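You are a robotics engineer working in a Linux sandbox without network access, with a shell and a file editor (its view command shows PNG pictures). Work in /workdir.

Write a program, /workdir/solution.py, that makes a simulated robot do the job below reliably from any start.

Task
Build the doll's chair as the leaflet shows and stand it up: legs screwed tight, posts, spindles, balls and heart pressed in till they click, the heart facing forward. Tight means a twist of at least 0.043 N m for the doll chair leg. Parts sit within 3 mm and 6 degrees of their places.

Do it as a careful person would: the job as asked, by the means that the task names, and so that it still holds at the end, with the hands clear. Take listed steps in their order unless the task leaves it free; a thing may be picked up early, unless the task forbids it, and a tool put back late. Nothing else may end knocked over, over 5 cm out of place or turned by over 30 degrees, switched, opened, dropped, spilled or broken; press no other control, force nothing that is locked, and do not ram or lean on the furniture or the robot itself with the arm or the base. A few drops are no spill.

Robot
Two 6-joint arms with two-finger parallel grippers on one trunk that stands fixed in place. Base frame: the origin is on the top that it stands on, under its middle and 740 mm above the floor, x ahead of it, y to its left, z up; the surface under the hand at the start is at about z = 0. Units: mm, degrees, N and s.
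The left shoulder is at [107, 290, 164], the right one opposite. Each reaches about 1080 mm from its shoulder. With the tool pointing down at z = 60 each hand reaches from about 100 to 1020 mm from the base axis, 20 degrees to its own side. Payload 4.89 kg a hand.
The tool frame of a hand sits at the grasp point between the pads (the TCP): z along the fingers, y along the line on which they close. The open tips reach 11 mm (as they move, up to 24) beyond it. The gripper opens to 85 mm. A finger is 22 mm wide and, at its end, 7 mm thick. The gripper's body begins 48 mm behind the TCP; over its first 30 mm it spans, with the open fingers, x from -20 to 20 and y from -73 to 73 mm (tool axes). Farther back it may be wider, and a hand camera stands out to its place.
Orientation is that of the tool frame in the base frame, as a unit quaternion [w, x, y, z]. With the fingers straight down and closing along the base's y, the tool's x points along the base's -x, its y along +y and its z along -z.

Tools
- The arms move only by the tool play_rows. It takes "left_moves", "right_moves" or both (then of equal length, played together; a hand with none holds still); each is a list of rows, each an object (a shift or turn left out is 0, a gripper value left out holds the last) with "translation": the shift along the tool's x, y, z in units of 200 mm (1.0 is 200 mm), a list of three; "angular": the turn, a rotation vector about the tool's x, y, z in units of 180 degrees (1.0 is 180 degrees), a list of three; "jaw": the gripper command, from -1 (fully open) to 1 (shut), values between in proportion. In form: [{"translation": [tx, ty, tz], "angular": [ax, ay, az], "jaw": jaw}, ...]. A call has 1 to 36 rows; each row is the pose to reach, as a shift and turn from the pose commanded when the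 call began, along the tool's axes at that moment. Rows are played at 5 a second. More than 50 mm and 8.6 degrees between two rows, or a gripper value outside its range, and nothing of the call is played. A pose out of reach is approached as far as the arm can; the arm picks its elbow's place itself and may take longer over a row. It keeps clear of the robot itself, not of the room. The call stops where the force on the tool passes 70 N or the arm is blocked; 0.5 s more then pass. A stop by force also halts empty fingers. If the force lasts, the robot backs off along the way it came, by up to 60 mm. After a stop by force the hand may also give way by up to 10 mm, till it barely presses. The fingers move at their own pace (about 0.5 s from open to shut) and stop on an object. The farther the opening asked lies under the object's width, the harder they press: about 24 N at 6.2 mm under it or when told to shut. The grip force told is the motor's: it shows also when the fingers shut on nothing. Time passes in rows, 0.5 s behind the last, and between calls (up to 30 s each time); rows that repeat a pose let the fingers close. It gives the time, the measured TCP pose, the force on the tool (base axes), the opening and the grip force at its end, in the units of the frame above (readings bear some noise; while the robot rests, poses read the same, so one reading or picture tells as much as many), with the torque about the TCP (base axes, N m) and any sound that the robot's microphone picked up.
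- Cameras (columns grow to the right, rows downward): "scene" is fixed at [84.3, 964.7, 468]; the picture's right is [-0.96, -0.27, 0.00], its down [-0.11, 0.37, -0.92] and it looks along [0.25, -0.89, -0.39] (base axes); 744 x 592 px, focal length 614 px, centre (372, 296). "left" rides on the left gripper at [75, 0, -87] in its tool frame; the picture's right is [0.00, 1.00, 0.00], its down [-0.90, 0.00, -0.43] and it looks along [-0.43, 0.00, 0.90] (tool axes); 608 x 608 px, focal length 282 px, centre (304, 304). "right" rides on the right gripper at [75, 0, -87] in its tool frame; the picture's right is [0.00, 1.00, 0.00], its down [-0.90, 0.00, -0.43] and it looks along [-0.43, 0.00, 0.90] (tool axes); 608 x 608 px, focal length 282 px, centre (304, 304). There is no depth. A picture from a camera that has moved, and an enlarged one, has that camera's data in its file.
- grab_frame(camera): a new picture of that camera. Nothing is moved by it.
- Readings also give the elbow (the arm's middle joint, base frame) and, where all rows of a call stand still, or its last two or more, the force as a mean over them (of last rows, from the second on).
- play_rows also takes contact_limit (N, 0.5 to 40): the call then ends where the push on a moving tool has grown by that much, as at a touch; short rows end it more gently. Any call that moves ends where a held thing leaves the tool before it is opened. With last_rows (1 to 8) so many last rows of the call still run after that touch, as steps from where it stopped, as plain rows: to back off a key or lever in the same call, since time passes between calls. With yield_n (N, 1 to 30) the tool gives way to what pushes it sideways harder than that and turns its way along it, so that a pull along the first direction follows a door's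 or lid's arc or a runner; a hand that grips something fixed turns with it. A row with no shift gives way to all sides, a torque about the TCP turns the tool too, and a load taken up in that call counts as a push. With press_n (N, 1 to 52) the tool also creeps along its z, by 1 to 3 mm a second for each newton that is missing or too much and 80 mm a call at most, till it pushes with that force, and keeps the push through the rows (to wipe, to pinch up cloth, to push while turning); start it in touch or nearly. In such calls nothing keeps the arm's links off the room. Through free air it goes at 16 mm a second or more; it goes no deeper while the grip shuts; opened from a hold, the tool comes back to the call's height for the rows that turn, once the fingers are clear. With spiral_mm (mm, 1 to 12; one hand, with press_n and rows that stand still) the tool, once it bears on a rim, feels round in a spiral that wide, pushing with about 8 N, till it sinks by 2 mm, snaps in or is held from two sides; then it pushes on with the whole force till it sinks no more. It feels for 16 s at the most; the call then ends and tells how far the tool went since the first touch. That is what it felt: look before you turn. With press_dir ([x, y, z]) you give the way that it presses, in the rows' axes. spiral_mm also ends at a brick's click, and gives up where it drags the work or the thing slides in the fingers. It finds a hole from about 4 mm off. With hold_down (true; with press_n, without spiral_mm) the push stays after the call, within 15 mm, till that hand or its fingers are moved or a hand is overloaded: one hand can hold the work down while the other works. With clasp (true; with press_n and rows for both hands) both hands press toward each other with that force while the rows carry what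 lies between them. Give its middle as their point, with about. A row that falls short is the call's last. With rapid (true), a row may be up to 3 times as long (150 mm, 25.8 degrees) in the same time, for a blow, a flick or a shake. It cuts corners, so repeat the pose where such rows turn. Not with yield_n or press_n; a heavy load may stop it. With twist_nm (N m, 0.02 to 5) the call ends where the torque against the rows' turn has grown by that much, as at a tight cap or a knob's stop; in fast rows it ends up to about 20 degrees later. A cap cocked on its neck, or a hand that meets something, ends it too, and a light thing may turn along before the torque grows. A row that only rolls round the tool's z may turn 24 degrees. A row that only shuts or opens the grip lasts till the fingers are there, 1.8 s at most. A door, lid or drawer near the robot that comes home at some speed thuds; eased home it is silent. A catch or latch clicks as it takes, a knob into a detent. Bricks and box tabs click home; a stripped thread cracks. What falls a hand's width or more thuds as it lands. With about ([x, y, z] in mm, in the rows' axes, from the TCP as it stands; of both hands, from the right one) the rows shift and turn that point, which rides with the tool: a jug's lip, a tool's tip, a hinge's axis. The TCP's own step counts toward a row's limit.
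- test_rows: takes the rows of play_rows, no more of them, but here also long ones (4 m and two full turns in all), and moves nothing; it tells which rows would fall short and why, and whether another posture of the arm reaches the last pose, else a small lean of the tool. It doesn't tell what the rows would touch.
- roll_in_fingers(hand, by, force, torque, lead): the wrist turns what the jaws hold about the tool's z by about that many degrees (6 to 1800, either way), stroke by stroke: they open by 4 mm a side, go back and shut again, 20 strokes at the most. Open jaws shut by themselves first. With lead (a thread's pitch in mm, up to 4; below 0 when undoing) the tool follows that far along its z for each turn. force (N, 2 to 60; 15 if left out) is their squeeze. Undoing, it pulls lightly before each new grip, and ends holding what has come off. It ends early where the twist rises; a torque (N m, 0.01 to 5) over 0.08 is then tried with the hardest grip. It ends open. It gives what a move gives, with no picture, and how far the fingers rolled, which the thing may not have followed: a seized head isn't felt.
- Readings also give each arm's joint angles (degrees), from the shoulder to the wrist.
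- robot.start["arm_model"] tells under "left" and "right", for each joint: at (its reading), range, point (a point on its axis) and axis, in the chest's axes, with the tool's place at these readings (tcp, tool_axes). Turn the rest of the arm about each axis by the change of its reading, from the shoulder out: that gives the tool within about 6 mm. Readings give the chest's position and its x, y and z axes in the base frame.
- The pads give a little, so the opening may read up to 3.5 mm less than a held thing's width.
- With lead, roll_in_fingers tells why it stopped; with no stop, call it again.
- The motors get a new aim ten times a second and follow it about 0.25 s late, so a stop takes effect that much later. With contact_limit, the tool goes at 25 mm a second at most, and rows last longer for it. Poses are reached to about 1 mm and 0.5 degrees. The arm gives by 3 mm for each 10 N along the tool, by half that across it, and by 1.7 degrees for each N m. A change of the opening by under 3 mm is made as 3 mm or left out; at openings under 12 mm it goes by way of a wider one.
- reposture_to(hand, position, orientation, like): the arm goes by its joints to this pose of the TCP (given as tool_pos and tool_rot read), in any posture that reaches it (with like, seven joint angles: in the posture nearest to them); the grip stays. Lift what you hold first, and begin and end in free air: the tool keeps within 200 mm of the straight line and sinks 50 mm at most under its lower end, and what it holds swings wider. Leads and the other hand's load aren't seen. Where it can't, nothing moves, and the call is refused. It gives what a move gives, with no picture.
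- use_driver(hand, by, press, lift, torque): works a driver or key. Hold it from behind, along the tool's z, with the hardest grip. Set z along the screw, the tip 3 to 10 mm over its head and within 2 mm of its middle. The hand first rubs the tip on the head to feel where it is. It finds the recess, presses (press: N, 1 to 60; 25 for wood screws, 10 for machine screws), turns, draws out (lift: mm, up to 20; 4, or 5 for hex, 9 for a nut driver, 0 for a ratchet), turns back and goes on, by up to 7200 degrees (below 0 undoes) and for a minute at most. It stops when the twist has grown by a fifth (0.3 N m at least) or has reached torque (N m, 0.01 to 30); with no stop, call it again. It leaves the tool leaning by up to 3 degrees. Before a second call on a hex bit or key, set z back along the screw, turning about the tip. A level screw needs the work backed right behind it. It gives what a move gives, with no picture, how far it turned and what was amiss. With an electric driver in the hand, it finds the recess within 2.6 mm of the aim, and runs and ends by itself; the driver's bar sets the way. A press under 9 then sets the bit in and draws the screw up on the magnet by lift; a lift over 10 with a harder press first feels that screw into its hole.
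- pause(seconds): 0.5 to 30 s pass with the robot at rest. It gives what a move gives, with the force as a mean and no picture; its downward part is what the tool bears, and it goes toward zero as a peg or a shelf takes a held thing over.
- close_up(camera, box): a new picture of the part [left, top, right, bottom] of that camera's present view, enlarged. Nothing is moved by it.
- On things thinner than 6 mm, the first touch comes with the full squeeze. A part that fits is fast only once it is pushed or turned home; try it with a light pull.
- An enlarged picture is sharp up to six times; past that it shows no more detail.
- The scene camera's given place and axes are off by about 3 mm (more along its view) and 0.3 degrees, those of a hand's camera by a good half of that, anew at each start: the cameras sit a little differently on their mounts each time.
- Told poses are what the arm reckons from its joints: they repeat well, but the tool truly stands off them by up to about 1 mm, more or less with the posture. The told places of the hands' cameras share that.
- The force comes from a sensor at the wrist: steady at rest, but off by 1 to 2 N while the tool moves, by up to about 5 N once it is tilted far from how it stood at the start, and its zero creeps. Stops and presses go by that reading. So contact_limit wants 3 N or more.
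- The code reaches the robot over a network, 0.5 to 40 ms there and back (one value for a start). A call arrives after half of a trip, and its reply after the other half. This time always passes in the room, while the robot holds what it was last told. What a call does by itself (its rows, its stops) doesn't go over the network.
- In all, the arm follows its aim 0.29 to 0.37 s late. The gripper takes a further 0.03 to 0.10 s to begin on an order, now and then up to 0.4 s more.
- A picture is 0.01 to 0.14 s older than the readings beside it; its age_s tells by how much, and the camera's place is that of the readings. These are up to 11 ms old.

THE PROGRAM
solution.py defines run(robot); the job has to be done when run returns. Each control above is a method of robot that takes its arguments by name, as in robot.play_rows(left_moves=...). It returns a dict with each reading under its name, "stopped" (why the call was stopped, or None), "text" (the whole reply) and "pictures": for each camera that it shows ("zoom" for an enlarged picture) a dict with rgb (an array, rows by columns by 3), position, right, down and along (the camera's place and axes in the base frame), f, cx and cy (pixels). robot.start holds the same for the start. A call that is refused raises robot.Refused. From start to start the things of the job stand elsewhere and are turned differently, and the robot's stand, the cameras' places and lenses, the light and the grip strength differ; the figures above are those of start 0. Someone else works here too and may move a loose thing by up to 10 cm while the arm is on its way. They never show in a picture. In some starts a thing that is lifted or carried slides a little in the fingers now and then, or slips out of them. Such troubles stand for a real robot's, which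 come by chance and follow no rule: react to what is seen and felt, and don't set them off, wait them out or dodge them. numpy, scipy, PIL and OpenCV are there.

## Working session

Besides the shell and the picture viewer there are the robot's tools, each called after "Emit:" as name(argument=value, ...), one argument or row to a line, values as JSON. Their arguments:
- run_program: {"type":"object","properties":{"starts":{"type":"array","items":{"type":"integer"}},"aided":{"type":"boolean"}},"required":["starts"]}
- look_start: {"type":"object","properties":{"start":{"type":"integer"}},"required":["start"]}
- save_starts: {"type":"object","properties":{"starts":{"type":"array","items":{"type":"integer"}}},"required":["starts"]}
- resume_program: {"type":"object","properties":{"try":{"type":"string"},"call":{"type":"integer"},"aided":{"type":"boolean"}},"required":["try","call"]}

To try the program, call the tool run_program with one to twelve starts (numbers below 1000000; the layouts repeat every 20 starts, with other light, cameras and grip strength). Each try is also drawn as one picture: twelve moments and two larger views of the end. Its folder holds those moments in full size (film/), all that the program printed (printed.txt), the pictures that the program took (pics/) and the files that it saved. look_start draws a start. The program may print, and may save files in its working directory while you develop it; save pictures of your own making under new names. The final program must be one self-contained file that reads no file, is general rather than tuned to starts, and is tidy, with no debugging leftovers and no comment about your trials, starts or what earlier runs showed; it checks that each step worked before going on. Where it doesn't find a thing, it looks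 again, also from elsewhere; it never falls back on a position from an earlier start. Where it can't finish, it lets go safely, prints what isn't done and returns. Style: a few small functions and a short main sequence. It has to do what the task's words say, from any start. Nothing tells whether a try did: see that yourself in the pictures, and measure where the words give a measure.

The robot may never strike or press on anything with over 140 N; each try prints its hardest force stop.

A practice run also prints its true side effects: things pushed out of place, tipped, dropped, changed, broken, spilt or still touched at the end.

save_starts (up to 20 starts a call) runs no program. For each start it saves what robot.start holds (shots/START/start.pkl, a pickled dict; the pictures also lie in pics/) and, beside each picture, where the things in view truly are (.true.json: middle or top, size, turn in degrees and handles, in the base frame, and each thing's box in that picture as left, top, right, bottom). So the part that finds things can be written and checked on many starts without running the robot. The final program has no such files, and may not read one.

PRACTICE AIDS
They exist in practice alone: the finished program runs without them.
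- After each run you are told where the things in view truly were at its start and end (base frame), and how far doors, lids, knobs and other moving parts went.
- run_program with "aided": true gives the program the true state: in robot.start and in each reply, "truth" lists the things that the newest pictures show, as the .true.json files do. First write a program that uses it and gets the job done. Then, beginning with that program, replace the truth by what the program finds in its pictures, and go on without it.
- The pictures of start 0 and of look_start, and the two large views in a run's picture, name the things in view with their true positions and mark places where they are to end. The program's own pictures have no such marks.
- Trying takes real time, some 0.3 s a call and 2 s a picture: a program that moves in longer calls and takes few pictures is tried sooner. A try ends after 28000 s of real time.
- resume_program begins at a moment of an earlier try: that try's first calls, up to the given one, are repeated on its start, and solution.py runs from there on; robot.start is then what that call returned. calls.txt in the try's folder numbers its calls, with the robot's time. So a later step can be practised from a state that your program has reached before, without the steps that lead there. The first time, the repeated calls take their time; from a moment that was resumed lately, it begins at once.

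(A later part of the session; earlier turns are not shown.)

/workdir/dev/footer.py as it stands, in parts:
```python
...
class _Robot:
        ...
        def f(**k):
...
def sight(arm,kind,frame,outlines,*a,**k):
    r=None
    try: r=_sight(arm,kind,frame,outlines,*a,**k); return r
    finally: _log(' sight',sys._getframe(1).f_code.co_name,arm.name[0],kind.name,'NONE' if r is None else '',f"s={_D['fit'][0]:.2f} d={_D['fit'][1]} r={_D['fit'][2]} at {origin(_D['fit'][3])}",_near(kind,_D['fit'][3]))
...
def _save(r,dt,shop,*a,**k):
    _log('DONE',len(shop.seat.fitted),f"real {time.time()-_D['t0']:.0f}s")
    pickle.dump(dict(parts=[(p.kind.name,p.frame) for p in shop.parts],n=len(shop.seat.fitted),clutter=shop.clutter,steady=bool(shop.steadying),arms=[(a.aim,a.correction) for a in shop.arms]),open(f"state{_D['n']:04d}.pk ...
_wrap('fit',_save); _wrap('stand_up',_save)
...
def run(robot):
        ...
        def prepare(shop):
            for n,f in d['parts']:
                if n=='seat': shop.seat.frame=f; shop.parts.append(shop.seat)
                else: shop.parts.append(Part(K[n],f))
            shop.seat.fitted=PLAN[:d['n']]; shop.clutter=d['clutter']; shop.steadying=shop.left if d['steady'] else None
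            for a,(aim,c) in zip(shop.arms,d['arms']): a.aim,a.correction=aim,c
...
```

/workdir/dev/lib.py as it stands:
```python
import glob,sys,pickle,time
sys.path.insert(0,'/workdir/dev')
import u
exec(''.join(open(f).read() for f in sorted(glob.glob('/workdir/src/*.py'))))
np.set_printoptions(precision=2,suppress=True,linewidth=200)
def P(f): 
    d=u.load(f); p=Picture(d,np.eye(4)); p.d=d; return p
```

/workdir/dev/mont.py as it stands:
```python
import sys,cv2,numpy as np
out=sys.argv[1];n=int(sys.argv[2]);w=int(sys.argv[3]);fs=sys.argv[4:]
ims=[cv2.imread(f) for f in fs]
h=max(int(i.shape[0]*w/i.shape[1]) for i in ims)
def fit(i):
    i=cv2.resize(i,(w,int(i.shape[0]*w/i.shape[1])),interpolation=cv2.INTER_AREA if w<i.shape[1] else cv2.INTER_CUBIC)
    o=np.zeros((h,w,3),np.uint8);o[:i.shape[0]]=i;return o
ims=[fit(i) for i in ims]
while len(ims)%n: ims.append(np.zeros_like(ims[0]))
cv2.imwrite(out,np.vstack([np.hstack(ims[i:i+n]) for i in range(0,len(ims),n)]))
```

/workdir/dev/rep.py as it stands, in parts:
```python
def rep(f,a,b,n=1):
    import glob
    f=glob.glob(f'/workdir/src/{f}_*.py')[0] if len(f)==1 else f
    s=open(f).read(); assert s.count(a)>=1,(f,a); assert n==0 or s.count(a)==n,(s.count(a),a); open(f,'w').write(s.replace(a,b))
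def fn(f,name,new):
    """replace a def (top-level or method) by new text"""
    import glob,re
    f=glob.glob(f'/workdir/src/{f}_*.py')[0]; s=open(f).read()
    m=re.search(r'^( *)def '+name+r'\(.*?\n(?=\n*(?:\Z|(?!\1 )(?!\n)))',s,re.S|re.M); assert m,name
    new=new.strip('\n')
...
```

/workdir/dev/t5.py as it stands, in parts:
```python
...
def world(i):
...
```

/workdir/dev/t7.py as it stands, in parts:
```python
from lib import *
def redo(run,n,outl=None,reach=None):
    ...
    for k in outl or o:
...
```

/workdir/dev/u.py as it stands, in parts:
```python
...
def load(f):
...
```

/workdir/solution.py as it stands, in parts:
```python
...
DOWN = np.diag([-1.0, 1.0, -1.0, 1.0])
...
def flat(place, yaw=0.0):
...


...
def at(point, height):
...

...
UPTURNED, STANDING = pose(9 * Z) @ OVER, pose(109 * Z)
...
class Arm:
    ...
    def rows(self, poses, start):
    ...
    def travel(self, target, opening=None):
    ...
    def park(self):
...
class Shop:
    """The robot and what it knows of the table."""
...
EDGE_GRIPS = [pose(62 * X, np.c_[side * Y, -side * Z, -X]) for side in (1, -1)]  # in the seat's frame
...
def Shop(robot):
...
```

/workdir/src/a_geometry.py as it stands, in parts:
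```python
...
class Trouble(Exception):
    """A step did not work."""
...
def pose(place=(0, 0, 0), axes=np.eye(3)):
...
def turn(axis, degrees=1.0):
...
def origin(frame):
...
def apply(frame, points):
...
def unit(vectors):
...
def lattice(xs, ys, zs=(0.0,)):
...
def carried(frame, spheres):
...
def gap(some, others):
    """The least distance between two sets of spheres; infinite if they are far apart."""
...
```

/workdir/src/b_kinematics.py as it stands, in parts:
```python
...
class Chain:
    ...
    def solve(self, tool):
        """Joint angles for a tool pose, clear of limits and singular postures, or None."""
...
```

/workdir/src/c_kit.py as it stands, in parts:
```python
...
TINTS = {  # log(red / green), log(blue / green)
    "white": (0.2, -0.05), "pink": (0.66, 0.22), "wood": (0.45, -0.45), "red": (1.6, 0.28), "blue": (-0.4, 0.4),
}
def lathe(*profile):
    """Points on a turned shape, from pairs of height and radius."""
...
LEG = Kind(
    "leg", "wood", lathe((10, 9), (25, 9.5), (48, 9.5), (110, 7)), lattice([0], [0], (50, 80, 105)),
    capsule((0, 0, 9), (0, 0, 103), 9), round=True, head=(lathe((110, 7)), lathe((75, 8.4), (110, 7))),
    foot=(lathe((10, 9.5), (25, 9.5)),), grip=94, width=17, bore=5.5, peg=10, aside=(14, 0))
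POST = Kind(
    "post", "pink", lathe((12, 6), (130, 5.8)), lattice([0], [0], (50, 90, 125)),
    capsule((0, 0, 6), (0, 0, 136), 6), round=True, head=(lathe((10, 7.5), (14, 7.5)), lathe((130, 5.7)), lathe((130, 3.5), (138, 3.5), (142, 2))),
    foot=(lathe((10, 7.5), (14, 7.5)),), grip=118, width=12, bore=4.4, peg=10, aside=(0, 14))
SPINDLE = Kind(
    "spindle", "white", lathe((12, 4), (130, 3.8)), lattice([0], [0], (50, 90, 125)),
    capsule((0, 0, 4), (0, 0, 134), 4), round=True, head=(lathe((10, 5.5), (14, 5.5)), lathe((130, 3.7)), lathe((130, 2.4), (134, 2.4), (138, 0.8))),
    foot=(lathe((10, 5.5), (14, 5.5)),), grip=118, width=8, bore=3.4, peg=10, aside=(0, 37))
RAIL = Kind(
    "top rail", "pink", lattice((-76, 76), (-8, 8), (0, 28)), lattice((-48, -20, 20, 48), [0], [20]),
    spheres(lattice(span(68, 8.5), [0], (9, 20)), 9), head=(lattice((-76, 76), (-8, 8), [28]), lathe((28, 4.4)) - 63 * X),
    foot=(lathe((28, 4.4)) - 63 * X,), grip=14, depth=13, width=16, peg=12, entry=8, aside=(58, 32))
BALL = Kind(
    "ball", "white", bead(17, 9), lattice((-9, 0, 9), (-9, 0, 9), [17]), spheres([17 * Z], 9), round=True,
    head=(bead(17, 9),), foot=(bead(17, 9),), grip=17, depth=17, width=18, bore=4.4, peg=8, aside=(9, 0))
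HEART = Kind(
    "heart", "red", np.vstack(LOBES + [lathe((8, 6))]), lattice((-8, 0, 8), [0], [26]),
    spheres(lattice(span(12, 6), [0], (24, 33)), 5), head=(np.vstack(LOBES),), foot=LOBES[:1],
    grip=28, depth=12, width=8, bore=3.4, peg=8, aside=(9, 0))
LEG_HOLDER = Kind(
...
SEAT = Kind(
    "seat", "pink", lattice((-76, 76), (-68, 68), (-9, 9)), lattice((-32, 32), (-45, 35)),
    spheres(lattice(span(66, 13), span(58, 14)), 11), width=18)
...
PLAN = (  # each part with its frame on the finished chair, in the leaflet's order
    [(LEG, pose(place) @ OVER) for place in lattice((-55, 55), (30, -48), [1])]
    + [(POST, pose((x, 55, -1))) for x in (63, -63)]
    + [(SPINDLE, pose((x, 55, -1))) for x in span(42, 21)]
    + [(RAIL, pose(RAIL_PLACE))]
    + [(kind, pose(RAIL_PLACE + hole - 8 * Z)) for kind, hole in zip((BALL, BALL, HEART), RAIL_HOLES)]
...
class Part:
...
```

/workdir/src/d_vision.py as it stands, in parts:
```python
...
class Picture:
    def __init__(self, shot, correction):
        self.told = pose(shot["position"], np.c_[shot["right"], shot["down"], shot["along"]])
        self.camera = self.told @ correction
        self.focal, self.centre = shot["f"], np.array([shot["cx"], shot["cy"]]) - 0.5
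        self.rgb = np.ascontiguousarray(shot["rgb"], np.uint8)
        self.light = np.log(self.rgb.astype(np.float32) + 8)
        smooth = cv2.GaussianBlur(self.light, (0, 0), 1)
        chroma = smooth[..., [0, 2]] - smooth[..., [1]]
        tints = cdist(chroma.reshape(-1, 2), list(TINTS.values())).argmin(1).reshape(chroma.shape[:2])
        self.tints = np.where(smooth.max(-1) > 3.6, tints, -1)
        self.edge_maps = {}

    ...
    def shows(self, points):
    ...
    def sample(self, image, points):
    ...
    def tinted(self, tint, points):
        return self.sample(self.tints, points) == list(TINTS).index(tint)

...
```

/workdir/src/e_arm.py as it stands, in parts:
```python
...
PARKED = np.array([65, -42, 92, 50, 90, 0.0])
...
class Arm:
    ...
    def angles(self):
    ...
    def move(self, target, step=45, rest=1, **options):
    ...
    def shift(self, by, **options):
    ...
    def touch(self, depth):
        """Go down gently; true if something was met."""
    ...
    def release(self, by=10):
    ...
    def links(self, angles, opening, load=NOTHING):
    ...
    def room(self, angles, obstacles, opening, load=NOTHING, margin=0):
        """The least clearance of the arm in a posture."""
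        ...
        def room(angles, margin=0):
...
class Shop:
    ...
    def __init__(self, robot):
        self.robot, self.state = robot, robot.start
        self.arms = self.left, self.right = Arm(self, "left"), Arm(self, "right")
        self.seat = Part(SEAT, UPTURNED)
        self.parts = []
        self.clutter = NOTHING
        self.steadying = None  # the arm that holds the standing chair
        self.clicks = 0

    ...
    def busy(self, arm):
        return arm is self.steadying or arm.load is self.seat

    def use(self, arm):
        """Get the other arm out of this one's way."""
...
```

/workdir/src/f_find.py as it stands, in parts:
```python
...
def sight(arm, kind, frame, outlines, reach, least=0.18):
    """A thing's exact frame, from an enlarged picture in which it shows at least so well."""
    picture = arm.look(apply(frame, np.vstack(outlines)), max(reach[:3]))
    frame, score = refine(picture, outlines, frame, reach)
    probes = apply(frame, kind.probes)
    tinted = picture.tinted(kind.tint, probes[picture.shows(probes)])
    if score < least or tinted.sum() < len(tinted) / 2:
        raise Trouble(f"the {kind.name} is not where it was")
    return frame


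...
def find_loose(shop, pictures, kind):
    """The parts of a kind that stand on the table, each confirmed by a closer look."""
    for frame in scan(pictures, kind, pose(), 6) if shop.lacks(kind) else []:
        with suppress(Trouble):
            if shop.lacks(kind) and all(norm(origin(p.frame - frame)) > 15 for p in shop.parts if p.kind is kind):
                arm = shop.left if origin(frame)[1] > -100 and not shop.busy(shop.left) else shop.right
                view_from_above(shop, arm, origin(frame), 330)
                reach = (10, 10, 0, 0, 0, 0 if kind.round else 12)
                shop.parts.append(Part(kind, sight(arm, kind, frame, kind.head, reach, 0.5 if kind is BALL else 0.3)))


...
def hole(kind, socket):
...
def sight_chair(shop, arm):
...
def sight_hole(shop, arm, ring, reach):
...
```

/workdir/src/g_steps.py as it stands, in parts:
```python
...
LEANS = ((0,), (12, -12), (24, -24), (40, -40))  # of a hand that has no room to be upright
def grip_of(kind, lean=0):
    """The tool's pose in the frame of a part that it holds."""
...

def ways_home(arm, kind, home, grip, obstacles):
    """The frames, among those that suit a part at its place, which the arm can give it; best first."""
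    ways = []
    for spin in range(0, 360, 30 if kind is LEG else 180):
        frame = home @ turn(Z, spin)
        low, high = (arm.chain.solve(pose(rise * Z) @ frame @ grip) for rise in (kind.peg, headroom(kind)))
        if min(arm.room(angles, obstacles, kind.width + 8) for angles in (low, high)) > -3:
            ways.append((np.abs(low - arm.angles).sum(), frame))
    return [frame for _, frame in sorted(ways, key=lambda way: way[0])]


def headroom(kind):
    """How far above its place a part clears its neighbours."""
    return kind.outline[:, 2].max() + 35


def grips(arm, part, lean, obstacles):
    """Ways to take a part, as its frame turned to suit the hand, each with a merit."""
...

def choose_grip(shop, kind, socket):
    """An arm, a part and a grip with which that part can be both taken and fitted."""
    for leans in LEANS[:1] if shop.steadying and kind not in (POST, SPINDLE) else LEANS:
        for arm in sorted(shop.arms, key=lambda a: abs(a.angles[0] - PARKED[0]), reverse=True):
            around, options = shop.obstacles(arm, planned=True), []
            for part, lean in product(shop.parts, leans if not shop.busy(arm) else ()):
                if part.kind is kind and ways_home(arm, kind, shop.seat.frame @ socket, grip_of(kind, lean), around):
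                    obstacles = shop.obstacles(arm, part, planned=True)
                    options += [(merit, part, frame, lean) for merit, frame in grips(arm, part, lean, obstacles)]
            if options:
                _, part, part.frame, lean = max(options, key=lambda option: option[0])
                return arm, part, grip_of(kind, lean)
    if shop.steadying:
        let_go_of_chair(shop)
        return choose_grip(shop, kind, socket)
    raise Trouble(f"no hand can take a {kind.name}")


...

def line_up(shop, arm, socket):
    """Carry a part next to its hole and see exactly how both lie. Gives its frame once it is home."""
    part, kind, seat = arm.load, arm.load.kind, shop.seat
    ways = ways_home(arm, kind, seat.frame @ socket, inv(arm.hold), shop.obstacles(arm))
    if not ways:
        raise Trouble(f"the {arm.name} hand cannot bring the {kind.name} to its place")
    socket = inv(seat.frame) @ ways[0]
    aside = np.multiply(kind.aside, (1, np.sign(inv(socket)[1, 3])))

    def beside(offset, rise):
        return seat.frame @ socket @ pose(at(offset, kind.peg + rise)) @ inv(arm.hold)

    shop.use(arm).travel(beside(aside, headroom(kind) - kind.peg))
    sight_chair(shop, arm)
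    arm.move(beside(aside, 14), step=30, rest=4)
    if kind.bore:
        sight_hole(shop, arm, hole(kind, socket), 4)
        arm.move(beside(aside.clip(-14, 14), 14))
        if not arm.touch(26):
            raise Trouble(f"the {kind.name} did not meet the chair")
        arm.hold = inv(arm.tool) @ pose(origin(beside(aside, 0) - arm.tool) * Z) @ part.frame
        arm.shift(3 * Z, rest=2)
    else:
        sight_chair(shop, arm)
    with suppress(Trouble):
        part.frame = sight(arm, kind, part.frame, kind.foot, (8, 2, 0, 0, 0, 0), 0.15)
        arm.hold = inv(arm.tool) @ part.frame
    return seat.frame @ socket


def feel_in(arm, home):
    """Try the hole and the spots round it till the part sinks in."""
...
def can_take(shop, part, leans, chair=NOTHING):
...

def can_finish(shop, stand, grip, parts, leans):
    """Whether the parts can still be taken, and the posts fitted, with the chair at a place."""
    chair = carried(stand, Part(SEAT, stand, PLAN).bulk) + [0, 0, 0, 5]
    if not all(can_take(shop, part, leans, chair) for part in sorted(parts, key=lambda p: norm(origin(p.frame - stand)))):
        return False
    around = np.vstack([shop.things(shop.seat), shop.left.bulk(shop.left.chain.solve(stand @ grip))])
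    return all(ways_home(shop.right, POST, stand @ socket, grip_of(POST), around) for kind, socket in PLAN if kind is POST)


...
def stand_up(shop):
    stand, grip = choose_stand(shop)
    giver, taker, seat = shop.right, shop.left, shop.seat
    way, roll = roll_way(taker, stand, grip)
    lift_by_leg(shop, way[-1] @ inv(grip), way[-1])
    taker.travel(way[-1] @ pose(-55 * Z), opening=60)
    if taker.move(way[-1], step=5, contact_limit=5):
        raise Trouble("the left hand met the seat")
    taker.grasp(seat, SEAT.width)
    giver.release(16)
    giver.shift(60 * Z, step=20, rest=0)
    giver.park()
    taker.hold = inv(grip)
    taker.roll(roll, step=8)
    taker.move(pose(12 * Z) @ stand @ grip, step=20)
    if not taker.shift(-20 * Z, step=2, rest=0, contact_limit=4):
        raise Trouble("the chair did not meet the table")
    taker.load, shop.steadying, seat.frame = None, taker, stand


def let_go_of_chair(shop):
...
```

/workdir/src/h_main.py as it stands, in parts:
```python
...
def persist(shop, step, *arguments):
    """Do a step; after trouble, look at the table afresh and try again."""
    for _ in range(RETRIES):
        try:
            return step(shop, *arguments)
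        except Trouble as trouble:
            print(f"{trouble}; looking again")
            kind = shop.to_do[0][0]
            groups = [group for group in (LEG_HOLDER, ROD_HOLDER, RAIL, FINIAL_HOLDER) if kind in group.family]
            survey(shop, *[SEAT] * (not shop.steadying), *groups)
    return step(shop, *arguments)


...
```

```bash
cd /workdir; sed -i 's/^def _log(\*a): print(\(.*\),flush=True)/def _log(*a): print(\1,file=open("log.txt","a"))/' dev/footer.py && grep -n "def _log" dev/footer.py; for s in 0 13 2 7; do echo == $s; grep -E 'calibrated|misfit|again' runs/022_start$s/printed.txt | cut -c1-100 | head -7;  grep -E 'in after' runs/022_start$s/printed.txt | awk '{printf "%s ",$4}'; echo; done; grep -E 'NONE' runs/022_start7/printed.txt | cut -c1-150; grep -E '^\[32[2-4]\|' runs/022_start0/moves.txt | cut -c1-600; python3 dev/mont.py dev/m.jpg 4 450 runs/022_start2/o0103.jpg runs/022_start2/o0137.jpg runs/022_start7/o0597.jpg runs/022_start7/o0599.jpg
```

```text
6:def _log(*a): print(f"[{_D['n']}|{_D['shop'].state['clock'] if _D['shop'] else 0:.0f}]",*a,file=open("log.txt","a"))
== 0
[31|61] misfit 0.19 0.08
[31|61] calibrated right [1.18, -0.26, -3.28] [-0.03, -0.25, -0.14]
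[40|87] misfit 0.22 0.1
[40|87] calibrated left [0.71, -0.01, 0.83] [0.03, -0.15, -0.11]
the right arm was stopped: out of reach; looking again
the right arm was stopped: out of reach; looking again
3 5 3 3 
== 13
[34|65] misfit 0.16 0.07
[34|65] calibrated right [-0.09, 0.74, 1.37] [-0.07, -0.19, -0.09]
[43|92] misfit 0.2 0.08
[43|92] calibrated left [0.28, 0.94, 0.42] [-0.03, -0.09, -0.08]
the right arm cannot reach [369. 295. 391.]; looking again
the right arm cannot reach [369. 295. 391.]; looking again
3 3 3 3 
== 2
[31|59] misfit 0.14 0.06
[31|59] calibrated right [1.42, -2.68, -0.1] [0.02, 0.06, -0.01]
[40|84] misfit 0.12 0.04
[40|84] calibrated left [1.08, -0.42, -1.3] [-0.09, 0.08, 0.03]
the leg is not where it was; looking again
the leg is not where it was; looking again
the leg is not where it was; looking again
3 4 
== 7
[67|138] misfit 0.27 0.09
[67|138] calibrated right [2.72, -1.55, -0.49] [0.05, 0.09, 0.05]
[76|162] misfit 0.21 0.12
[76|162] calibrated left [0.43, -0.36, 2.13] [-0.15, 0.13, 0.02]
the leg is not where it was; looking again
the seat is not where it was; looking again
the seat is not where it was; looking again
3 3 5 3 3 3 3 3 4 3 3 3 
[27|46]  sight find_loose r leg NONE s=0.23 d=[-0.8  4.1  0. ] r=[0. 0. 0.] at [ 363.2 -391.9    0. ] err=[ 194.2 -510.9  -10. ] dyaw=0.0 tilt=180
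[30|54]  sight find_loose l leg NONE s=0.25 d=[-5. -6.  0.] r=[0. 0. 0.] at [179. 192.   0.] err=[ 13.  13. -10.] dyaw=0.0 tilt=180
[33|62]  sight find_loose r leg NONE s=0.26 d=[-10.   12.6   0. ] r=[0. 0. 0.] at [ 290.  -375.4    0. ] err=[ 121.  -494.4  -10. ] dyaw=0.0 tilt=180
[35|66]  sight find_loose r leg NONE s=0.15 d=[ -4.2 -10.2   0. ] r=[0. 0. 0.] at [ 297.8 -424.2    0. ] err=[ 128.8 -543.2  -10. ] dyaw=0.0 tilt=180
[38|73]  sight find_loose l leg NONE s=0.15 d=[  0.6 -11.    0. ] r=[0. 0. 0.] at [146.6 183.    0. ] err=[-19.4   4.  -10. ] dyaw=0.0 tilt=180
[78|166]  sight pick l leg NONE s=0.71 d=[3.4 5.9 0. ] r=[ 0.  0. -0.] at [109.4 115.1  10. ] err=[-0.6 -0.9 -0. ] dyaw=0.0 tilt=180
[102|206]  sight find_loose l leg NONE s=0.22 d=[10.6 -8.9  0. ] r=[0. 0. 0.] at [156.6 185.1   0. ] err=[ -9.4   6.1 -10. ] dyaw=0.0 tilt=180
[105|215]  sight find_loose r leg NONE s=0.25 d=[3.6 0.8 0. ] r=[0. 0. 0.] at [ 365.6 -391.2    0. ] err=[ 196.6 -510.2  -10. ] dyaw=0.0 tilt=180
[107|217]  sight find_loose r leg NONE s=0.25 d=[-10.5   0.5   0. ] r=[0. 0. 0.] at [ 289.5 -409.5    0. ] err=[ 120.5 -528.5  -10. ] dyaw=0.0 tilt=18
[110|225]  sight find_loose l leg NONE s=0.24 d=[-10.   -4.3   0. ] r=[0. 0. 0.] at [178.  193.7   0. ] err=[ 12.   14.7 -10. ] dyaw=0.0 tilt=180
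[113|234]  sight find_loose r leg NONE s=0.23 d=[-8.3  8.3  0. ] r=[0. 0. 0.] at [ 291.7 -377.7    0. ] err=[ 122.7 -496.7  -10. ] dyaw=0.0 tilt=180
[323|604]  sight line_up l leg NONE s=0.43 d=[ 0.9 -0.1  0. ] r=[ 0.  0. -0.] at [299.9  51.2  21. ] err=[0.4 1.3 0. ] dyaw=0.0 tilt=179
[599|1115]  sight sight_hole l seat NONE s=0.34 d=[0.  0.2 0. ] r=[ 0.  0. -0.] at [293.4  15.  109. ] err=[ 0.4 -0.   0. ] dyaw=-0.1 tilt=0
[627|1173]  sight sight_hole l seat NONE s=0.34 d=[-0.3  0.1  0. ] r=[0. 0. 0.] at [293.4  14.8 109. ] err=[ 0.4 -0.2  0. ] dyaw=-0.0 tilt=0
[655|1231]  sight sight_hole l seat NONE s=0.35 d=[-0.9  0.3  0. ] r=[0. 0. 0.] at [293.1  14.5 109. ] err=[ 0.1 -0.5  0. ] dyaw=0.1 tilt=0
[322|639.1] r pick<fit  p=[330.0, -166.5, 147.8] q6=-69.9 F=[0.5, -0.5, 0.0] T=[0.05, 0.08, -0.02] w=12.0 g=24.0  held err=[ 0.3 -0.5  0.6] dyaw=0.0 tilt=0
[323|643.9] r travel<line_up  p=[238.9, 165.7, 498.7] q6=0.0 F=[-0.4, -0.1, 0.1] T=[0.01, -0.03, -0.01] w=12.0 g=23.5 right hand out of reach, approached as far as the arm can: row 20 (row 20: the arm would meet the other arm; short by 30.0 mm and 0.0 degrees) held err=[ 0.3 -0.6  0.5] dyaw=0.0 tilt=0
[324|648.4] r travel<look_round  p=[377.7, -214.3, 430.8] q6=12.2 F=[0.3, 0.5, 0.4] T=[-0.07, 0.07, 0.0] w=12.0 g=24.1  held err=[-0.1 -0.  -0.4] dyaw=0.0 tilt=1
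```

View /workdir/dev/m.jpg

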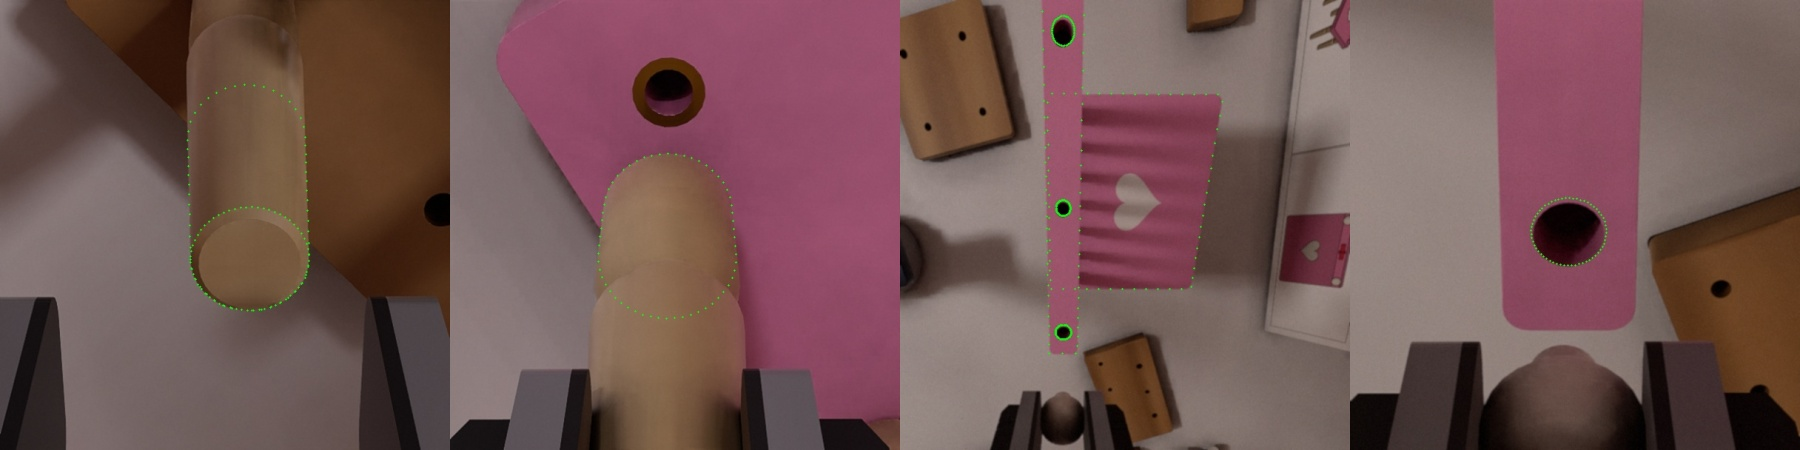

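```bash
cd /workdir/dev && cat > t9.py <<'E'
from t7 import *
KN={'seat':SEAT,'leg':LEG,'post':POST,'spindle':SPINDLE,'rail':RAIL,'finial':BALL,'heart':HEART}
def chroma(p): s=cv2.GaussianBlur(p.light,(0,0),1); return s[...,[0,2]]-s[...,[1]]
for d in sorted(glob.glob('/workdir/runs/015_start*'))[:5]+sorted(glob.glob('/workdir/runs/022*'))+['/workdir/runs/017_start6']:
    ps=[P(f[:-4]) for f in sorted(glob.glob(d+'/s[0-5][ab].png'))] or [P(f[:-4]) for f in sorted(glob.glob(d+'/z00*.png'))[:12]]
    for hand in (-1,1):
        qs=[p for p in ps if (origin(p.camera)[1]-60)*hand>0]
        meds=np.array([np.median(chroma(p).reshape(-1,2),0) for p in qs]); m=np.median(meds,0); out={}
        for p in qs:
            for t in p.d['truth']:
                k=t['name'].split()[-1]
                if k in KN and 'wagon' not in t['name']:
                    pts=np.array(t['centre'])+({'seat':lattice((-30,30),(-30,30)),'finial':lattice([0],[0],[4]),'heart':lattice([0],[0],[8])}.get(k,lattice([0],[0],(0,12)) if k=='rail' else lattice([0],[0],(0,20,45))))
                    if p.shows(pts).all(): out.setdefault(k,[]).extend(p.sample(chroma(p),pts)-m)
        print(d[-7:],m,'±%.2f'%np.abs(meds-m).max(),*[f"{k[:2]}{np.median(out[k],0)}" for k in ('seat','leg','spindle','heart') if k in out])
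for b in (4.0,4.1,4.2,4.3): 
    redo('022_start7',599,[apply(PLAN[12][1],lathe((8,b)))])
E
python3 t9.py
```

```text
_start0 [ 0.17 -0.01] ±0.07 se[0.42 0.28] le[ 0.23 -0.37] sp[ 0.05 -0.04] he[1.58 0.24]
_start0 [ 0.17 -0.02] ±0.16 se[0.42 0.3 ] le[ 0.16 -0.26] sp[-0.04  0.  ] he[1.66 0.43]
start12 [ 0.16 -0.04] ±0.11 se[0.45 0.28] le[ 0.3  -0.42] sp[ 0.1  -0.08] he[1.5  0.23]
start12 [ 0.19 -0.03] ±0.15 se[0.58 0.28] le[ 0.12 -0.32] sp[-0.02 -0.02] he[1.64 0.23]
start13 [ 0.16 -0.08] ±0.10 se[0.64 0.28] sp[ 0.15 -0.09]
start13 [ 0.23 -0.09] ±0.04 se[0.45 0.28] le[ 0.22 -0.41] sp[-0.03 -0.  ] he[1.68 0.5 ]
start15 [ 0.16 -0.04] ±0.09 se[0.44 0.26] le[ 0.24 -0.35] sp[ 0.   -0.01] he[1.66 0.47]
start15 [ 0.18 -0.05] ±0.15 se[0.4  0.29] le[ 0.14 -0.31] sp[ 0.02 -0.01] he[1.67 0.53]
start19 [ 0.13 -0.03] ±0.07 se[0.42 0.28] le[ 0.19 -0.34] sp[ 0.09 -0.05] he[1.77 0.47]
start19 [ 0.2  -0.08] ±0.16 se[0.4  0.33] le[ 0.15 -0.27] he[1.64 0.4 ]
_start0 [ 0.15 -0.01] ±0.08 se[0.42 0.27] le[ 0.25 -0.33] sp[ 0.07 -0.04]
_start0 [ 0.15 -0.02] ±0.02 se[0.42 0.29] le[ 0.23 -0.37] sp[-0. -0.] he[1.71 0.4 ]
start13 [ 0.15 -0.07] ±0.10 se[0.45 0.27] sp[ 0.16 -0.1 ]
start13 [ 0.23 -0.1 ] ±0.04 se[0.43 0.28] le[ 0.25 -0.44] sp[-0.01 -0.02] he[1.52 0.46]
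_start2 [0.1  0.02] ±0.09 se[0.45 0.27] le[ 0.24 -0.34] sp[ 0.   -0.02] he[1.67 0.48]
_start2 [ 0.16 -0.02] ±0.04 se[0.42 0.29] le[ 0.21 -0.31] sp[-0.02  0.  ] he[1.51 0.41]
_start7 [ 0.15 -0.03] ±0.08 se[0.44 0.26] sp[-0.01 -0.01] he[1.92 0.23]
_start7 [ 0.17 -0.06] ±0.04 se[0.41 0.29] le[ 0.21 -0.32] he[1.24 0.45]
_start6 [ 0.2 -0.1] ±0.10 se[0.44 0.27] le[ 0.23 -0.37] sp[ 0.14 -0.09] he[1.67 0.22]
_start6 [ 0.22 -0.12] ±0.03 se[0.43 0.29] le[ 0.23 -0.4 ] sp[ 0.07 -0.04] he[1.5  0.46]
599 old 0.34 [0.   0.17 0.  ] new 0.64 [-0.33  0.29  0.  ] [ 0.  0. -0.] 0.1s
599 old 0.34 [0.   0.17 0.  ] new 0.87 [-0.38  0.21  0.  ] [ 0.  0. -0.] 0.1s
599 old 0.34 [0.   0.17 0.  ] new 0.59 [-0.33  0.17  0.  ] [ 0.  0. -0.] 0.1s
599 old 0.34 [0.   0.17 0.  ] new 0.43 [-0.12  0.17  0.  ] [ 0.  0. -0.] 0.1s
```

```bash
cd /workdir/dev && cat > t6.py <<'E'
from t5 import *
shop=world(0); d=pickle.load(open('/workdir/runs/022_start0/state0316.pkl','rb'))
ql=shop.left.chain.solve(d['arms'][0][0]); print(ql)
seat=[f for n,f in d['parts'] if n=='seat'][0]
R=shop.right
for spin in (0,180):
  for off in (0,14):
    for rise in (10,100,165,220,273):
        t=seat@PLAN[4][1]@pose((0,-off,rise))@turn(Z,spin)@grip_of(POST); q=R.chain.solve(t)
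        if q is None: continue
        L=shop.left.links(ql,18); M=R.links(q,12)
        G=np.array([[gap(a,b) for b in L] for a in M])
        print(spin,off,origin(t),q.round(),G.min().round(),np.unravel_index(G.argmin(),G.shape))
E
python3 t6.py | sed 's/np.int64//g'; grep -E 'out of reach' ../runs/022_start0/moves.txt | cut -c1-400
```

```text
[-11.75  21.56 134.5   66.06  41.75  90.  ]
0 0 [228.87 172.06 236.  ] [ 62.  16.  87. 104.  90.   2.] 36.0 ((6), (1))
0 0 [228.87 172.06 326.  ] [62. 15. 76. 91. 90.  2.] 28.0 ((4), (2))
0 0 [228.87 172.06 391.  ] [62. 15. 66. 81. 90.  2.] 37.0 ((5), (2))
0 0 [228.87 172.06 446.  ] [62. 17. 55. 72. 90.  2.] 37.0 ((5), (2))
0 0 [228.87 172.06 499.  ] [62. 21. 41. 63. 90.  2.] 41.0 ((5), (2))
0 14 [240.99 165.06 236.  ] [ 60.  16.  88. 104.  90.   0.] 47.0 ((6), (1))
0 14 [240.99 165.06 326.  ] [60. 14. 77. 91. 90.  0.] 34.0 ((4), (2))
0 14 [240.99 165.06 391.  ] [60. 15. 66. 81. 90.  0.] 53.0 ((4), (2))
0 14 [240.99 165.06 446.  ] [60. 17. 56. 73. 90.  0.] 56.0 ((6), (2))
0 14 [240.99 165.06 499.  ] [60. 20. 42. 63. 90.  0.] 47.0 ((6), (2))
[323|643.9] r travel<line_up  p=[238.9, 165.7, 498.7] q6=0.0 F=[-0.4, -0.1, 0.1] T=[0.01, -0.03, -0.01] w=12.0 g=23.5 right hand out of reach, approached as far as the arm can: row 20 (row 20: the arm would meet the other arm; short by 30.0 mm and 0.0 degrees) held err=[ 0.3 -0.6  0.5] dyaw=0.0 tilt=0
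[333|657.6] r travel<line_up  p=[239.3, 164.4, 496.0] q6=0.0 F=[0.2, 0.1, 0.0] T=[-0.02, 0.04, 0.01] w=12.0 g=23.6 right hand out of reach, approached as far as the arm can: row 12 (row 12: the arm would meet the other arm; short by 26.0 mm and 0.0 degrees) held err=[ 0.6 -1.  -0.2] dyaw=0.0 tilt=0
[343|671.3] r travel<line_up  p=[239.5, 164.3, 496.2] q6=-0.1 F=[0.2, -0.2, -0.2] T=[0.01, 0.04, 0.0] w=12.0 g=23.7 right hand out of reach, approached as far as the arm can: row 12 (row 12: the arm would meet the other arm; short by 26.0 mm and 0.0 degrees) held err=[-0.1 -0.2  0. ] dyaw=0.0 tilt=1
```

```bash
cd /workdir && cat src/*.py > solution.py && cat >> solution.py <<'E'
import pickle,re
def run(robot):
    shop=Shop(robot); L,R=shop.left,shop.right; rng=np.random.default_rng(0); out=[]
    R.park(); L.park()
    for place,yaw,g in (((245,90),60,1),((345,90),80,0),((250,200),100,0)):
        t=pose(140*Z)@flat(at(place,0),yaw)@STANDING@EDGE_GRIPS[g]
        R.park(); L.travel(t,opening=18)
        R.travel(pose((330,-150,480))@DOWN,opening=12)
        for i in range(40):
            a=flat((rng.uniform(250,380),-170,rng.uniform(360,560)),rng.uniform(-180,180))@DOWN
            b=pose((rng.uniform(-200,0),rng.uniform(450,520),rng.uniform(-100,0)))@a
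            if R.chain.solve(a) is None: continue
            txt=robot.test_rows(right_moves=R.rows([a,b],R.here))['text']
            out.append((L.angles,a,b,txt))
    pickle.dump(out,open('t.pkl','wb')); print(out[0][3][:500])
E
```

```text
(no output)
```

Emit:
run_program(
  starts=[0],
  aided=true,
)

```text
start 0: the program crashed; ended at 43 s after 83 calls; force stops 0; side effects: none; picture: runs/023_start0/film.png
truly, at the start (base frame, mm): doll chair seat middle [283.0, 86.0, 9.0], turned 98.0 degrees; chair top rail middle [395.0, 41.0, 14.0], turned -82.0 degrees; doll chair leg middle [211.0, 329.0, 65.0], turned -96.0 degrees; doll chair leg middle [205.0, 269.0, 65.0], turned -96.0 degrees; doll chair leg middle [271.0, 323.0, 65.0], turned -96.0 degrees; doll chair leg middle [264.0, 263.0, 65.0], turned -96.0 degrees; chair back post middle [327.0, -76.0, 81.0], turned 92.0 degrees; chair back post middle [330.0, -166.0, 81.0], turned 92.0 degrees; chair spindle middle [329.0, -121.0, 79.0], turned 92.0 degrees; chair spindle middle [276.0, -55.0, 79.0], turned 92.0 degrees; chair spindle middle [278.0, -100.0, 79.0], turned 92.0 degrees; chair spindle middle [280.0, -145.0, 79.0], turned 92.0 degrees; chair spindle middle [281.0, -190.0, 79.0], turned 92.0 degrees; chair ball finial middle [358.0, 330.0, 13.0], turned 128.0 degrees; wooden heart middle [327.0, 470.0, 19.0], turned -178.0 degrees; craft stick bundle middle [615.0, 398.0, 57.0], turned 90.0 degrees
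truly, at the end (base frame, mm): doll chair seat middle [283.0, 86.0, 9.0], turned 98.0 degrees; chair top rail middle [395.0, 41.0, 14.0], turned -82.0 degrees; doll chair leg middle [211.0, 329.0, 65.0], turned -96.0 degrees; doll chair leg middle [205.0, 269.0, 65.0], turned -96.0 degrees; doll chair leg middle [271.0, 323.0, 65.0], turned -96.0 degrees; doll chair leg middle [264.0, 263.0, 65.0], turned -96.0 degrees; chair back post middle [327.0, -76.0, 81.0], turned 92.0 degrees; chair back post middle [330.0, -166.0, 81.0], turned 92.0 degrees; chair spindle middle [329.0, -121.0, 79.0], turned 92.0 degrees; chair spindle middle [276.0, -55.0, 79.0], turned 92.0 degrees; chair spindle middle [278.0, -100.0, 79.0], turned 92.0 degrees; chair spindle middle [280.0, -145.0, 79.0], turned 92.0 degrees; chair spindle middle [281.0, -190.0, 79.0], turned 92.0 degrees; chair ball finial middle [358.0, 330.0, 13.0], turned 128.0 degrees; chair ball finial middle [141.0, 147.0, 13.0], turned -81.0 degrees; wooden heart middle [327.0, 470.0, 19.0], turned -178.0 degrees
Traceback (most recent call last):
  File "solution.py", line 1193, in run
    R.park(); L.travel(t,opening=18)
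              ~~~~~~~~^^^^^^^^^^^^^^
  File "solution.py", line 626, in travel
    postures = self.route(goal, opening or self.opening)
  File "solution.py", line 620, in route
    raise Trouble(f"the {self.name} arm has no free way")
<run_path>.Trouble: the left arm has no free way
```

```bash
cd /workdir && sed -i 's/,((250,200),100,0))/)/' solution.py
```

```text
(no output)
```

Emit:
run_program(
  starts=[0],
  aided=true,
)

```text
start 0: the program ran to its end; ended at 39 s after 82 calls; force stops 0; side effects: none; picture: runs/024_start0/film.png
truly, at the start (base frame, mm): doll chair seat middle [283.0, 86.0, 9.0], turned 98.0 degrees; chair top rail middle [395.0, 41.0, 14.0], turned -82.0 degrees; doll chair leg middle [211.0, 329.0, 65.0], turned -96.0 degrees; doll chair leg middle [205.0, 269.0, 65.0], turned -96.0 degrees; doll chair leg middle [271.0, 323.0, 65.0], turned -96.0 degrees; doll chair leg middle [264.0, 263.0, 65.0], turned -96.0 degrees; chair back post middle [327.0, -76.0, 81.0], turned 92.0 degrees; chair back post middle [330.0, -166.0, 81.0], turned 92.0 degrees; chair spindle middle [329.0, -121.0, 79.0], turned 92.0 degrees; chair spindle middle [276.0, -55.0, 79.0], turned 92.0 degrees; chair spindle middle [278.0, -100.0, 79.0], turned 92.0 degrees; chair spindle middle [280.0, -145.0, 79.0], turned 92.0 degrees; chair spindle middle [281.0, -190.0, 79.0], turned 92.0 degrees; chair ball finial middle [358.0, 330.0, 13.0], turned 128.0 degrees; wooden heart middle [327.0, 470.0, 19.0], turned -178.0 degrees; craft stick bundle middle [615.0, 398.0, 57.0], turned 90.0 degrees
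truly, at the end (base frame, mm): doll chair seat middle [283.0, 86.0, 9.0], turned 98.0 degrees; chair top rail middle [395.0, 41.0, 14.0], turned -82.0 degrees; doll chair leg middle [211.0, 329.0, 65.0], turned -96.0 degrees; doll chair leg middle [205.0, 269.0, 65.0], turned -96.0 degrees; doll chair leg middle [271.0, 323.0, 65.0], turned -96.0 degrees; doll chair leg middle [264.0, 263.0, 65.0], turned -96.0 degrees; chair back post middle [327.0, -76.0, 81.0], turned 92.0 degrees; chair back post middle [330.0, -166.0, 81.0], turned 92.0 degrees; chair spindle middle [329.0, -121.0, 79.0], turned 92.0 degrees; chair spindle middle [276.0, -55.0, 79.0], turned 92.0 degrees; chair spindle middle [278.0, -100.0, 79.0], turned 92.0 degrees; chair spindle middle [280.0, -145.0, 79.0], turned 92.0 degrees; chair spindle middle [281.0, -190.0, 79.0], turned 92.0 degrees; chair ball finial middle [358.0, 330.0, 13.0], turned 128.0 degrees; chair ball finial middle [141.0, 147.0, 13.0], turned -81.0 degrees; wooden heart middle [327.0, 470.0, 19.0], turned -178.0 degrees
right hand would fall short: row 2 (row 2: joint 3 at its end (1 is at the shoulder); short by 36.0 mm and 0.0 degrees; no clear posture reaches the last pose from here; it does with the tool turned by [29.0, 8.0, 0.0] degrees about the base axes)
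```

```bash
cd /workdir/dev && cat > t6.py <<'E'
from t5 import *
import re
shop=world(0); R=shop.right; rows=[]
for ql,a,b,txt in pickle.load(open('/workdir/runs/024_start0/t.pkl','rb')):
    m=re.search(r'row 2: ([^;]*); short by ([\d.]+) mm',txt)
    if not m or 'row 1:' in txt or 'other' not in m[1]: continue
    t=pose(unit(origin(a-b))*float(m[2]))@b; q=R.chain.solve(t)
    if q is None: continue
    L=shop.left.links(ql,18); M=R.links(q,12)
    G=np.array([[gap(x,y) for y in L] for x in M]); i=np.argsort(G.ravel())[:2]
    rows.append((tuple(map(int,np.unravel_index(i[0],G.shape))),round(min(G.min(),999)),round(q[5])))
for k in sorted({r[0] for r in rows}): print(k,sorted(r[1:] for r in rows if r[0]==k))
E
python3 t6.py
```

```text
(4, 2) [(26, -108), (34, -107), (36, -36)]
(5, 2) [(33, -67), (37, -104), (37, -68), (40, -90), (41, -44), (43, -45), (49, -41), (50, -116), (50, -93), (52, -103), (54, -103), (55, -51), (57, -38)]
(6, 1) [(-16, 90), (-14, 104), (20, -18), (21, 59), (25, -14), (27, 32), (29, 51), (29, 69), (43, 10), (46, 22)]
(6, 2) [(-15, 132), (4, 114), (18, 41), (20, 166), (24, 128), (29, -35), (29, 64), (30, 65), (34, -3), (37, -87), (40, 171), (46, 39), (48, -6), (55, 27)]
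(6, 4) [(12, 113)]
```

```bash
cd /workdir && cp -r src dev/src_held && cd dev && python3 - <<'E'
from rep import *
rep('c','"white": (0.2, -0.05), "pink": (0.66, 0.22), "wood": (0.45, -0.45), "red": (1.6, 0.28)','"white": (0.19, -0.06), "pink": (0.62, 0.22), "wood": (0.4, -0.38), "red": (1.6, 0.3)')
rep('d','''        tints = cdist(chroma.reshape(-1, 2), list(TINTS.values())).argmin(1).reshape(chroma.shape[:2])
        self.tints = np.where(smooth.max(-1) > 3.6, tints, -1)
''','''        unlike = np.array([norm(chroma - tint, axis=-1) for tint in TINTS.values()])
        self.tints = dict(zip(TINTS, (unlike < unlike.min(0) + 0.1) & (smooth.max(-1) > 3.6)))
''')
rep('d','return self.sample(self.tints, points) == list(TINTS).index(tint)','return self.sample(self.tints[tint], points)')
rep('f','if score < least or tinted.sum() < len(tinted) / 2:','if score < least * (1 if tinted.sum() >= len(tinted) / 2 else 2):')
rep('f','0.5 if kind is BALL else 0.3','0.42 if kind is BALL else 0.33')
rep('c','width=18, bore=4.4, peg=8, aside=(9, 0)','width=18, bore=4.1, peg=8, aside=(12, 0)')
rep('c','bore=3.4, peg=8, aside=(9, 0)','bore=3.1, peg=8, aside=(14, 0)')
rep('c','lathe((28, 4.4))','lathe((28, 4.1))',2)
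rep('c','width=12, bore=4.4, peg=10, aside=(0, 14)','width=12, bore=4.4, peg=10, aside=(0, 18)')
fn('g','ways_home','''
def ways_home(shop, arm, kind, socket, grip):
    """The turns of a socket that suit its part and that the arm can give it; best first."""
    obstacles, ways = shop.obstacles(arm, planned=True), []
    for spin in range(0, 360, 30 if kind is LEG else 180):
        way = socket @ turn(Z, spin)
        stations = way @ pose(kind.peg * Z), beside(kind, way, 14), beside(kind, way, headroom(kind))
        postures = [arm.chain.solve(shop.seat.frame @ station @ grip) for station in stations]
        if all(arm.room(angles, obstacles, kind.width + 8) > -3 and abs(angles[5]) < 165 for angles in postures):
            ways.append((np.abs(postures[0] - arm.angles).sum(), way))
    return [way for _, way in sorted(ways, key=lambda item: item[0])]


def beside(kind, socket, rise):
    """A part's frame above the mouth of its hole, and so far aside that the hole is in sight."""
    return socket @ pose((kind.aside[0], np.copysign(kind.aside[1], inv(socket)[1, 3]), kind.peg + rise))
''')
fn('g','headroom','''
def headroom(kind):
    """How far above its hole a part clears its neighbours."""
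    return kind.outline[:, 2].max() + 25
''')
fn('g','choose_grip','''
def choose_grip(shop, kind, socket):
    """An arm, a part and a grip with which that part can be both taken and fitted."""
    for leans, arm in product(LEANS, sorted(shop.arms, key=lambda arm: -abs(arm.angles[0] - PARKED[0]))):
        options = []
        for part, lean in product(shop.parts, leans):
            if part.kind is kind and ways_home(shop, arm, kind, socket, grip_of(kind, lean)):
                obstacles = shop.obstacles(arm, part, planned=True)
                options += [(merit, part, frame, lean) for merit, frame in grips(arm, part, lean, obstacles)]
        if options:
            _, part, part.frame, lean = max(options, key=lambda option: option[0])
            return arm, part, grip_of(kind, lean)
    raise Trouble(f"no hand can take a {kind.name}")
''')
fn('g','line_up','''
def line_up(shop, arm, socket):
    """Carry a part next to its hole and see exactly how both lie. Gives its frame once it is home."""
    part, kind, seat = arm.load, arm.load.kind, shop.seat
    ways = ways_home(shop, arm, kind, socket, inv(arm.hold))
    if not ways:
        raise Trouble(f"the {arm.name} hand cannot bring the {kind.name} to its place")
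    socket = ways[0]
    shop.use(arm).travel(seat.frame @ beside(kind, socket, headroom(kind)) @ inv(arm.hold))
    sight_chair(shop, arm)
    arm.move(seat.frame @ beside(kind, socket, 14) @ inv(arm.hold), step=30, rest=4)
    if kind.bore:
        sight_hole(shop, arm, hole(kind, socket), 4)
        inward = np.copysign(np.minimum(kind.aside, 14), origin(inv(socket))[:2])
        feel_length(arm, apply(seat.frame @ socket, at(inward, kind.peg)))
    else:
        sight_chair(shop, arm)
    with suppress(Trouble):
        part.frame = sight(arm, kind, part.frame, kind.foot, (8, 2, 0, 0, 0, 0), 0.15)
        arm.hold = inv(arm.tool) @ part.frame
    return seat.frame @ socket


def feel_length(arm, spot):
    """Touch a known spot with a part, to tell how far it sticks out of the hand."""
    arm.shift(spot + 14 * Z - origin(arm.load.frame))
    if not arm.touch(26):
        raise Trouble(f"the {arm.load.kind.name} did not meet the chair")
    arm.hold = inv(arm.tool) @ pose((spot - origin(arm.load.frame)) * Z) @ arm.load.frame
    arm.shift(3 * Z, rest=2)
''')
fn('g','can_finish','''
def can_finish(shop, stand, parts, leans):
    """Whether the parts can still be taken with the chair at a place."""
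    chair = carried(stand, Part(SEAT, stand, PLAN).bulk) + [0, 0, 0, 5]
    return all(can_take(shop, part, leans, chair) for part in sorted(parts, key=lambda p: norm(origin(p.frame - stand))))
''')
rep('g','can_finish(shop, stand, grip, parts, leans)','can_finish(shop, stand, parts, leans)')
rep('g','''    taker.load, shop.steadying, seat.frame = None, taker, stand
''','''    taker.release(25)
    seat.frame = stand
    taker.move(taker.here @ pose(-55 * Z), step=15)
''')
fn('g','let_go_of_chair','')
rep('e','        self.steadying = None  # the arm that holds the standing chair\n','')
rep('e','return arm is self.steadying or arm.load is self.seat','return arm.load is self.seat')
rep('h','*[SEAT] * (not shop.steadying)','SEAT'); rep('h','    let_go_of_chair(shop)\n','')
F='/workdir/dev/footer.py'
rep(F,"steady=bool(shop.steadying),",""); rep(F,"; shop.steadying=shop.left if d['steady'] else None","")
E
tail -c 300 ../src/g_steps.py; ./mk
```

```text
aker.roll(roll, step=8)
    taker.move(pose(12 * Z) @ stand @ grip, step=20)
    if not taker.shift(-20 * Z, step=2, rest=0, contact_limit=4):
        raise Trouble("the chair did not meet the table")
    taker.release(25)
    seat.frame = stand
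    taker.move(taker.here @ pose(-55 * Z), step=15)


1264 solution.py
```

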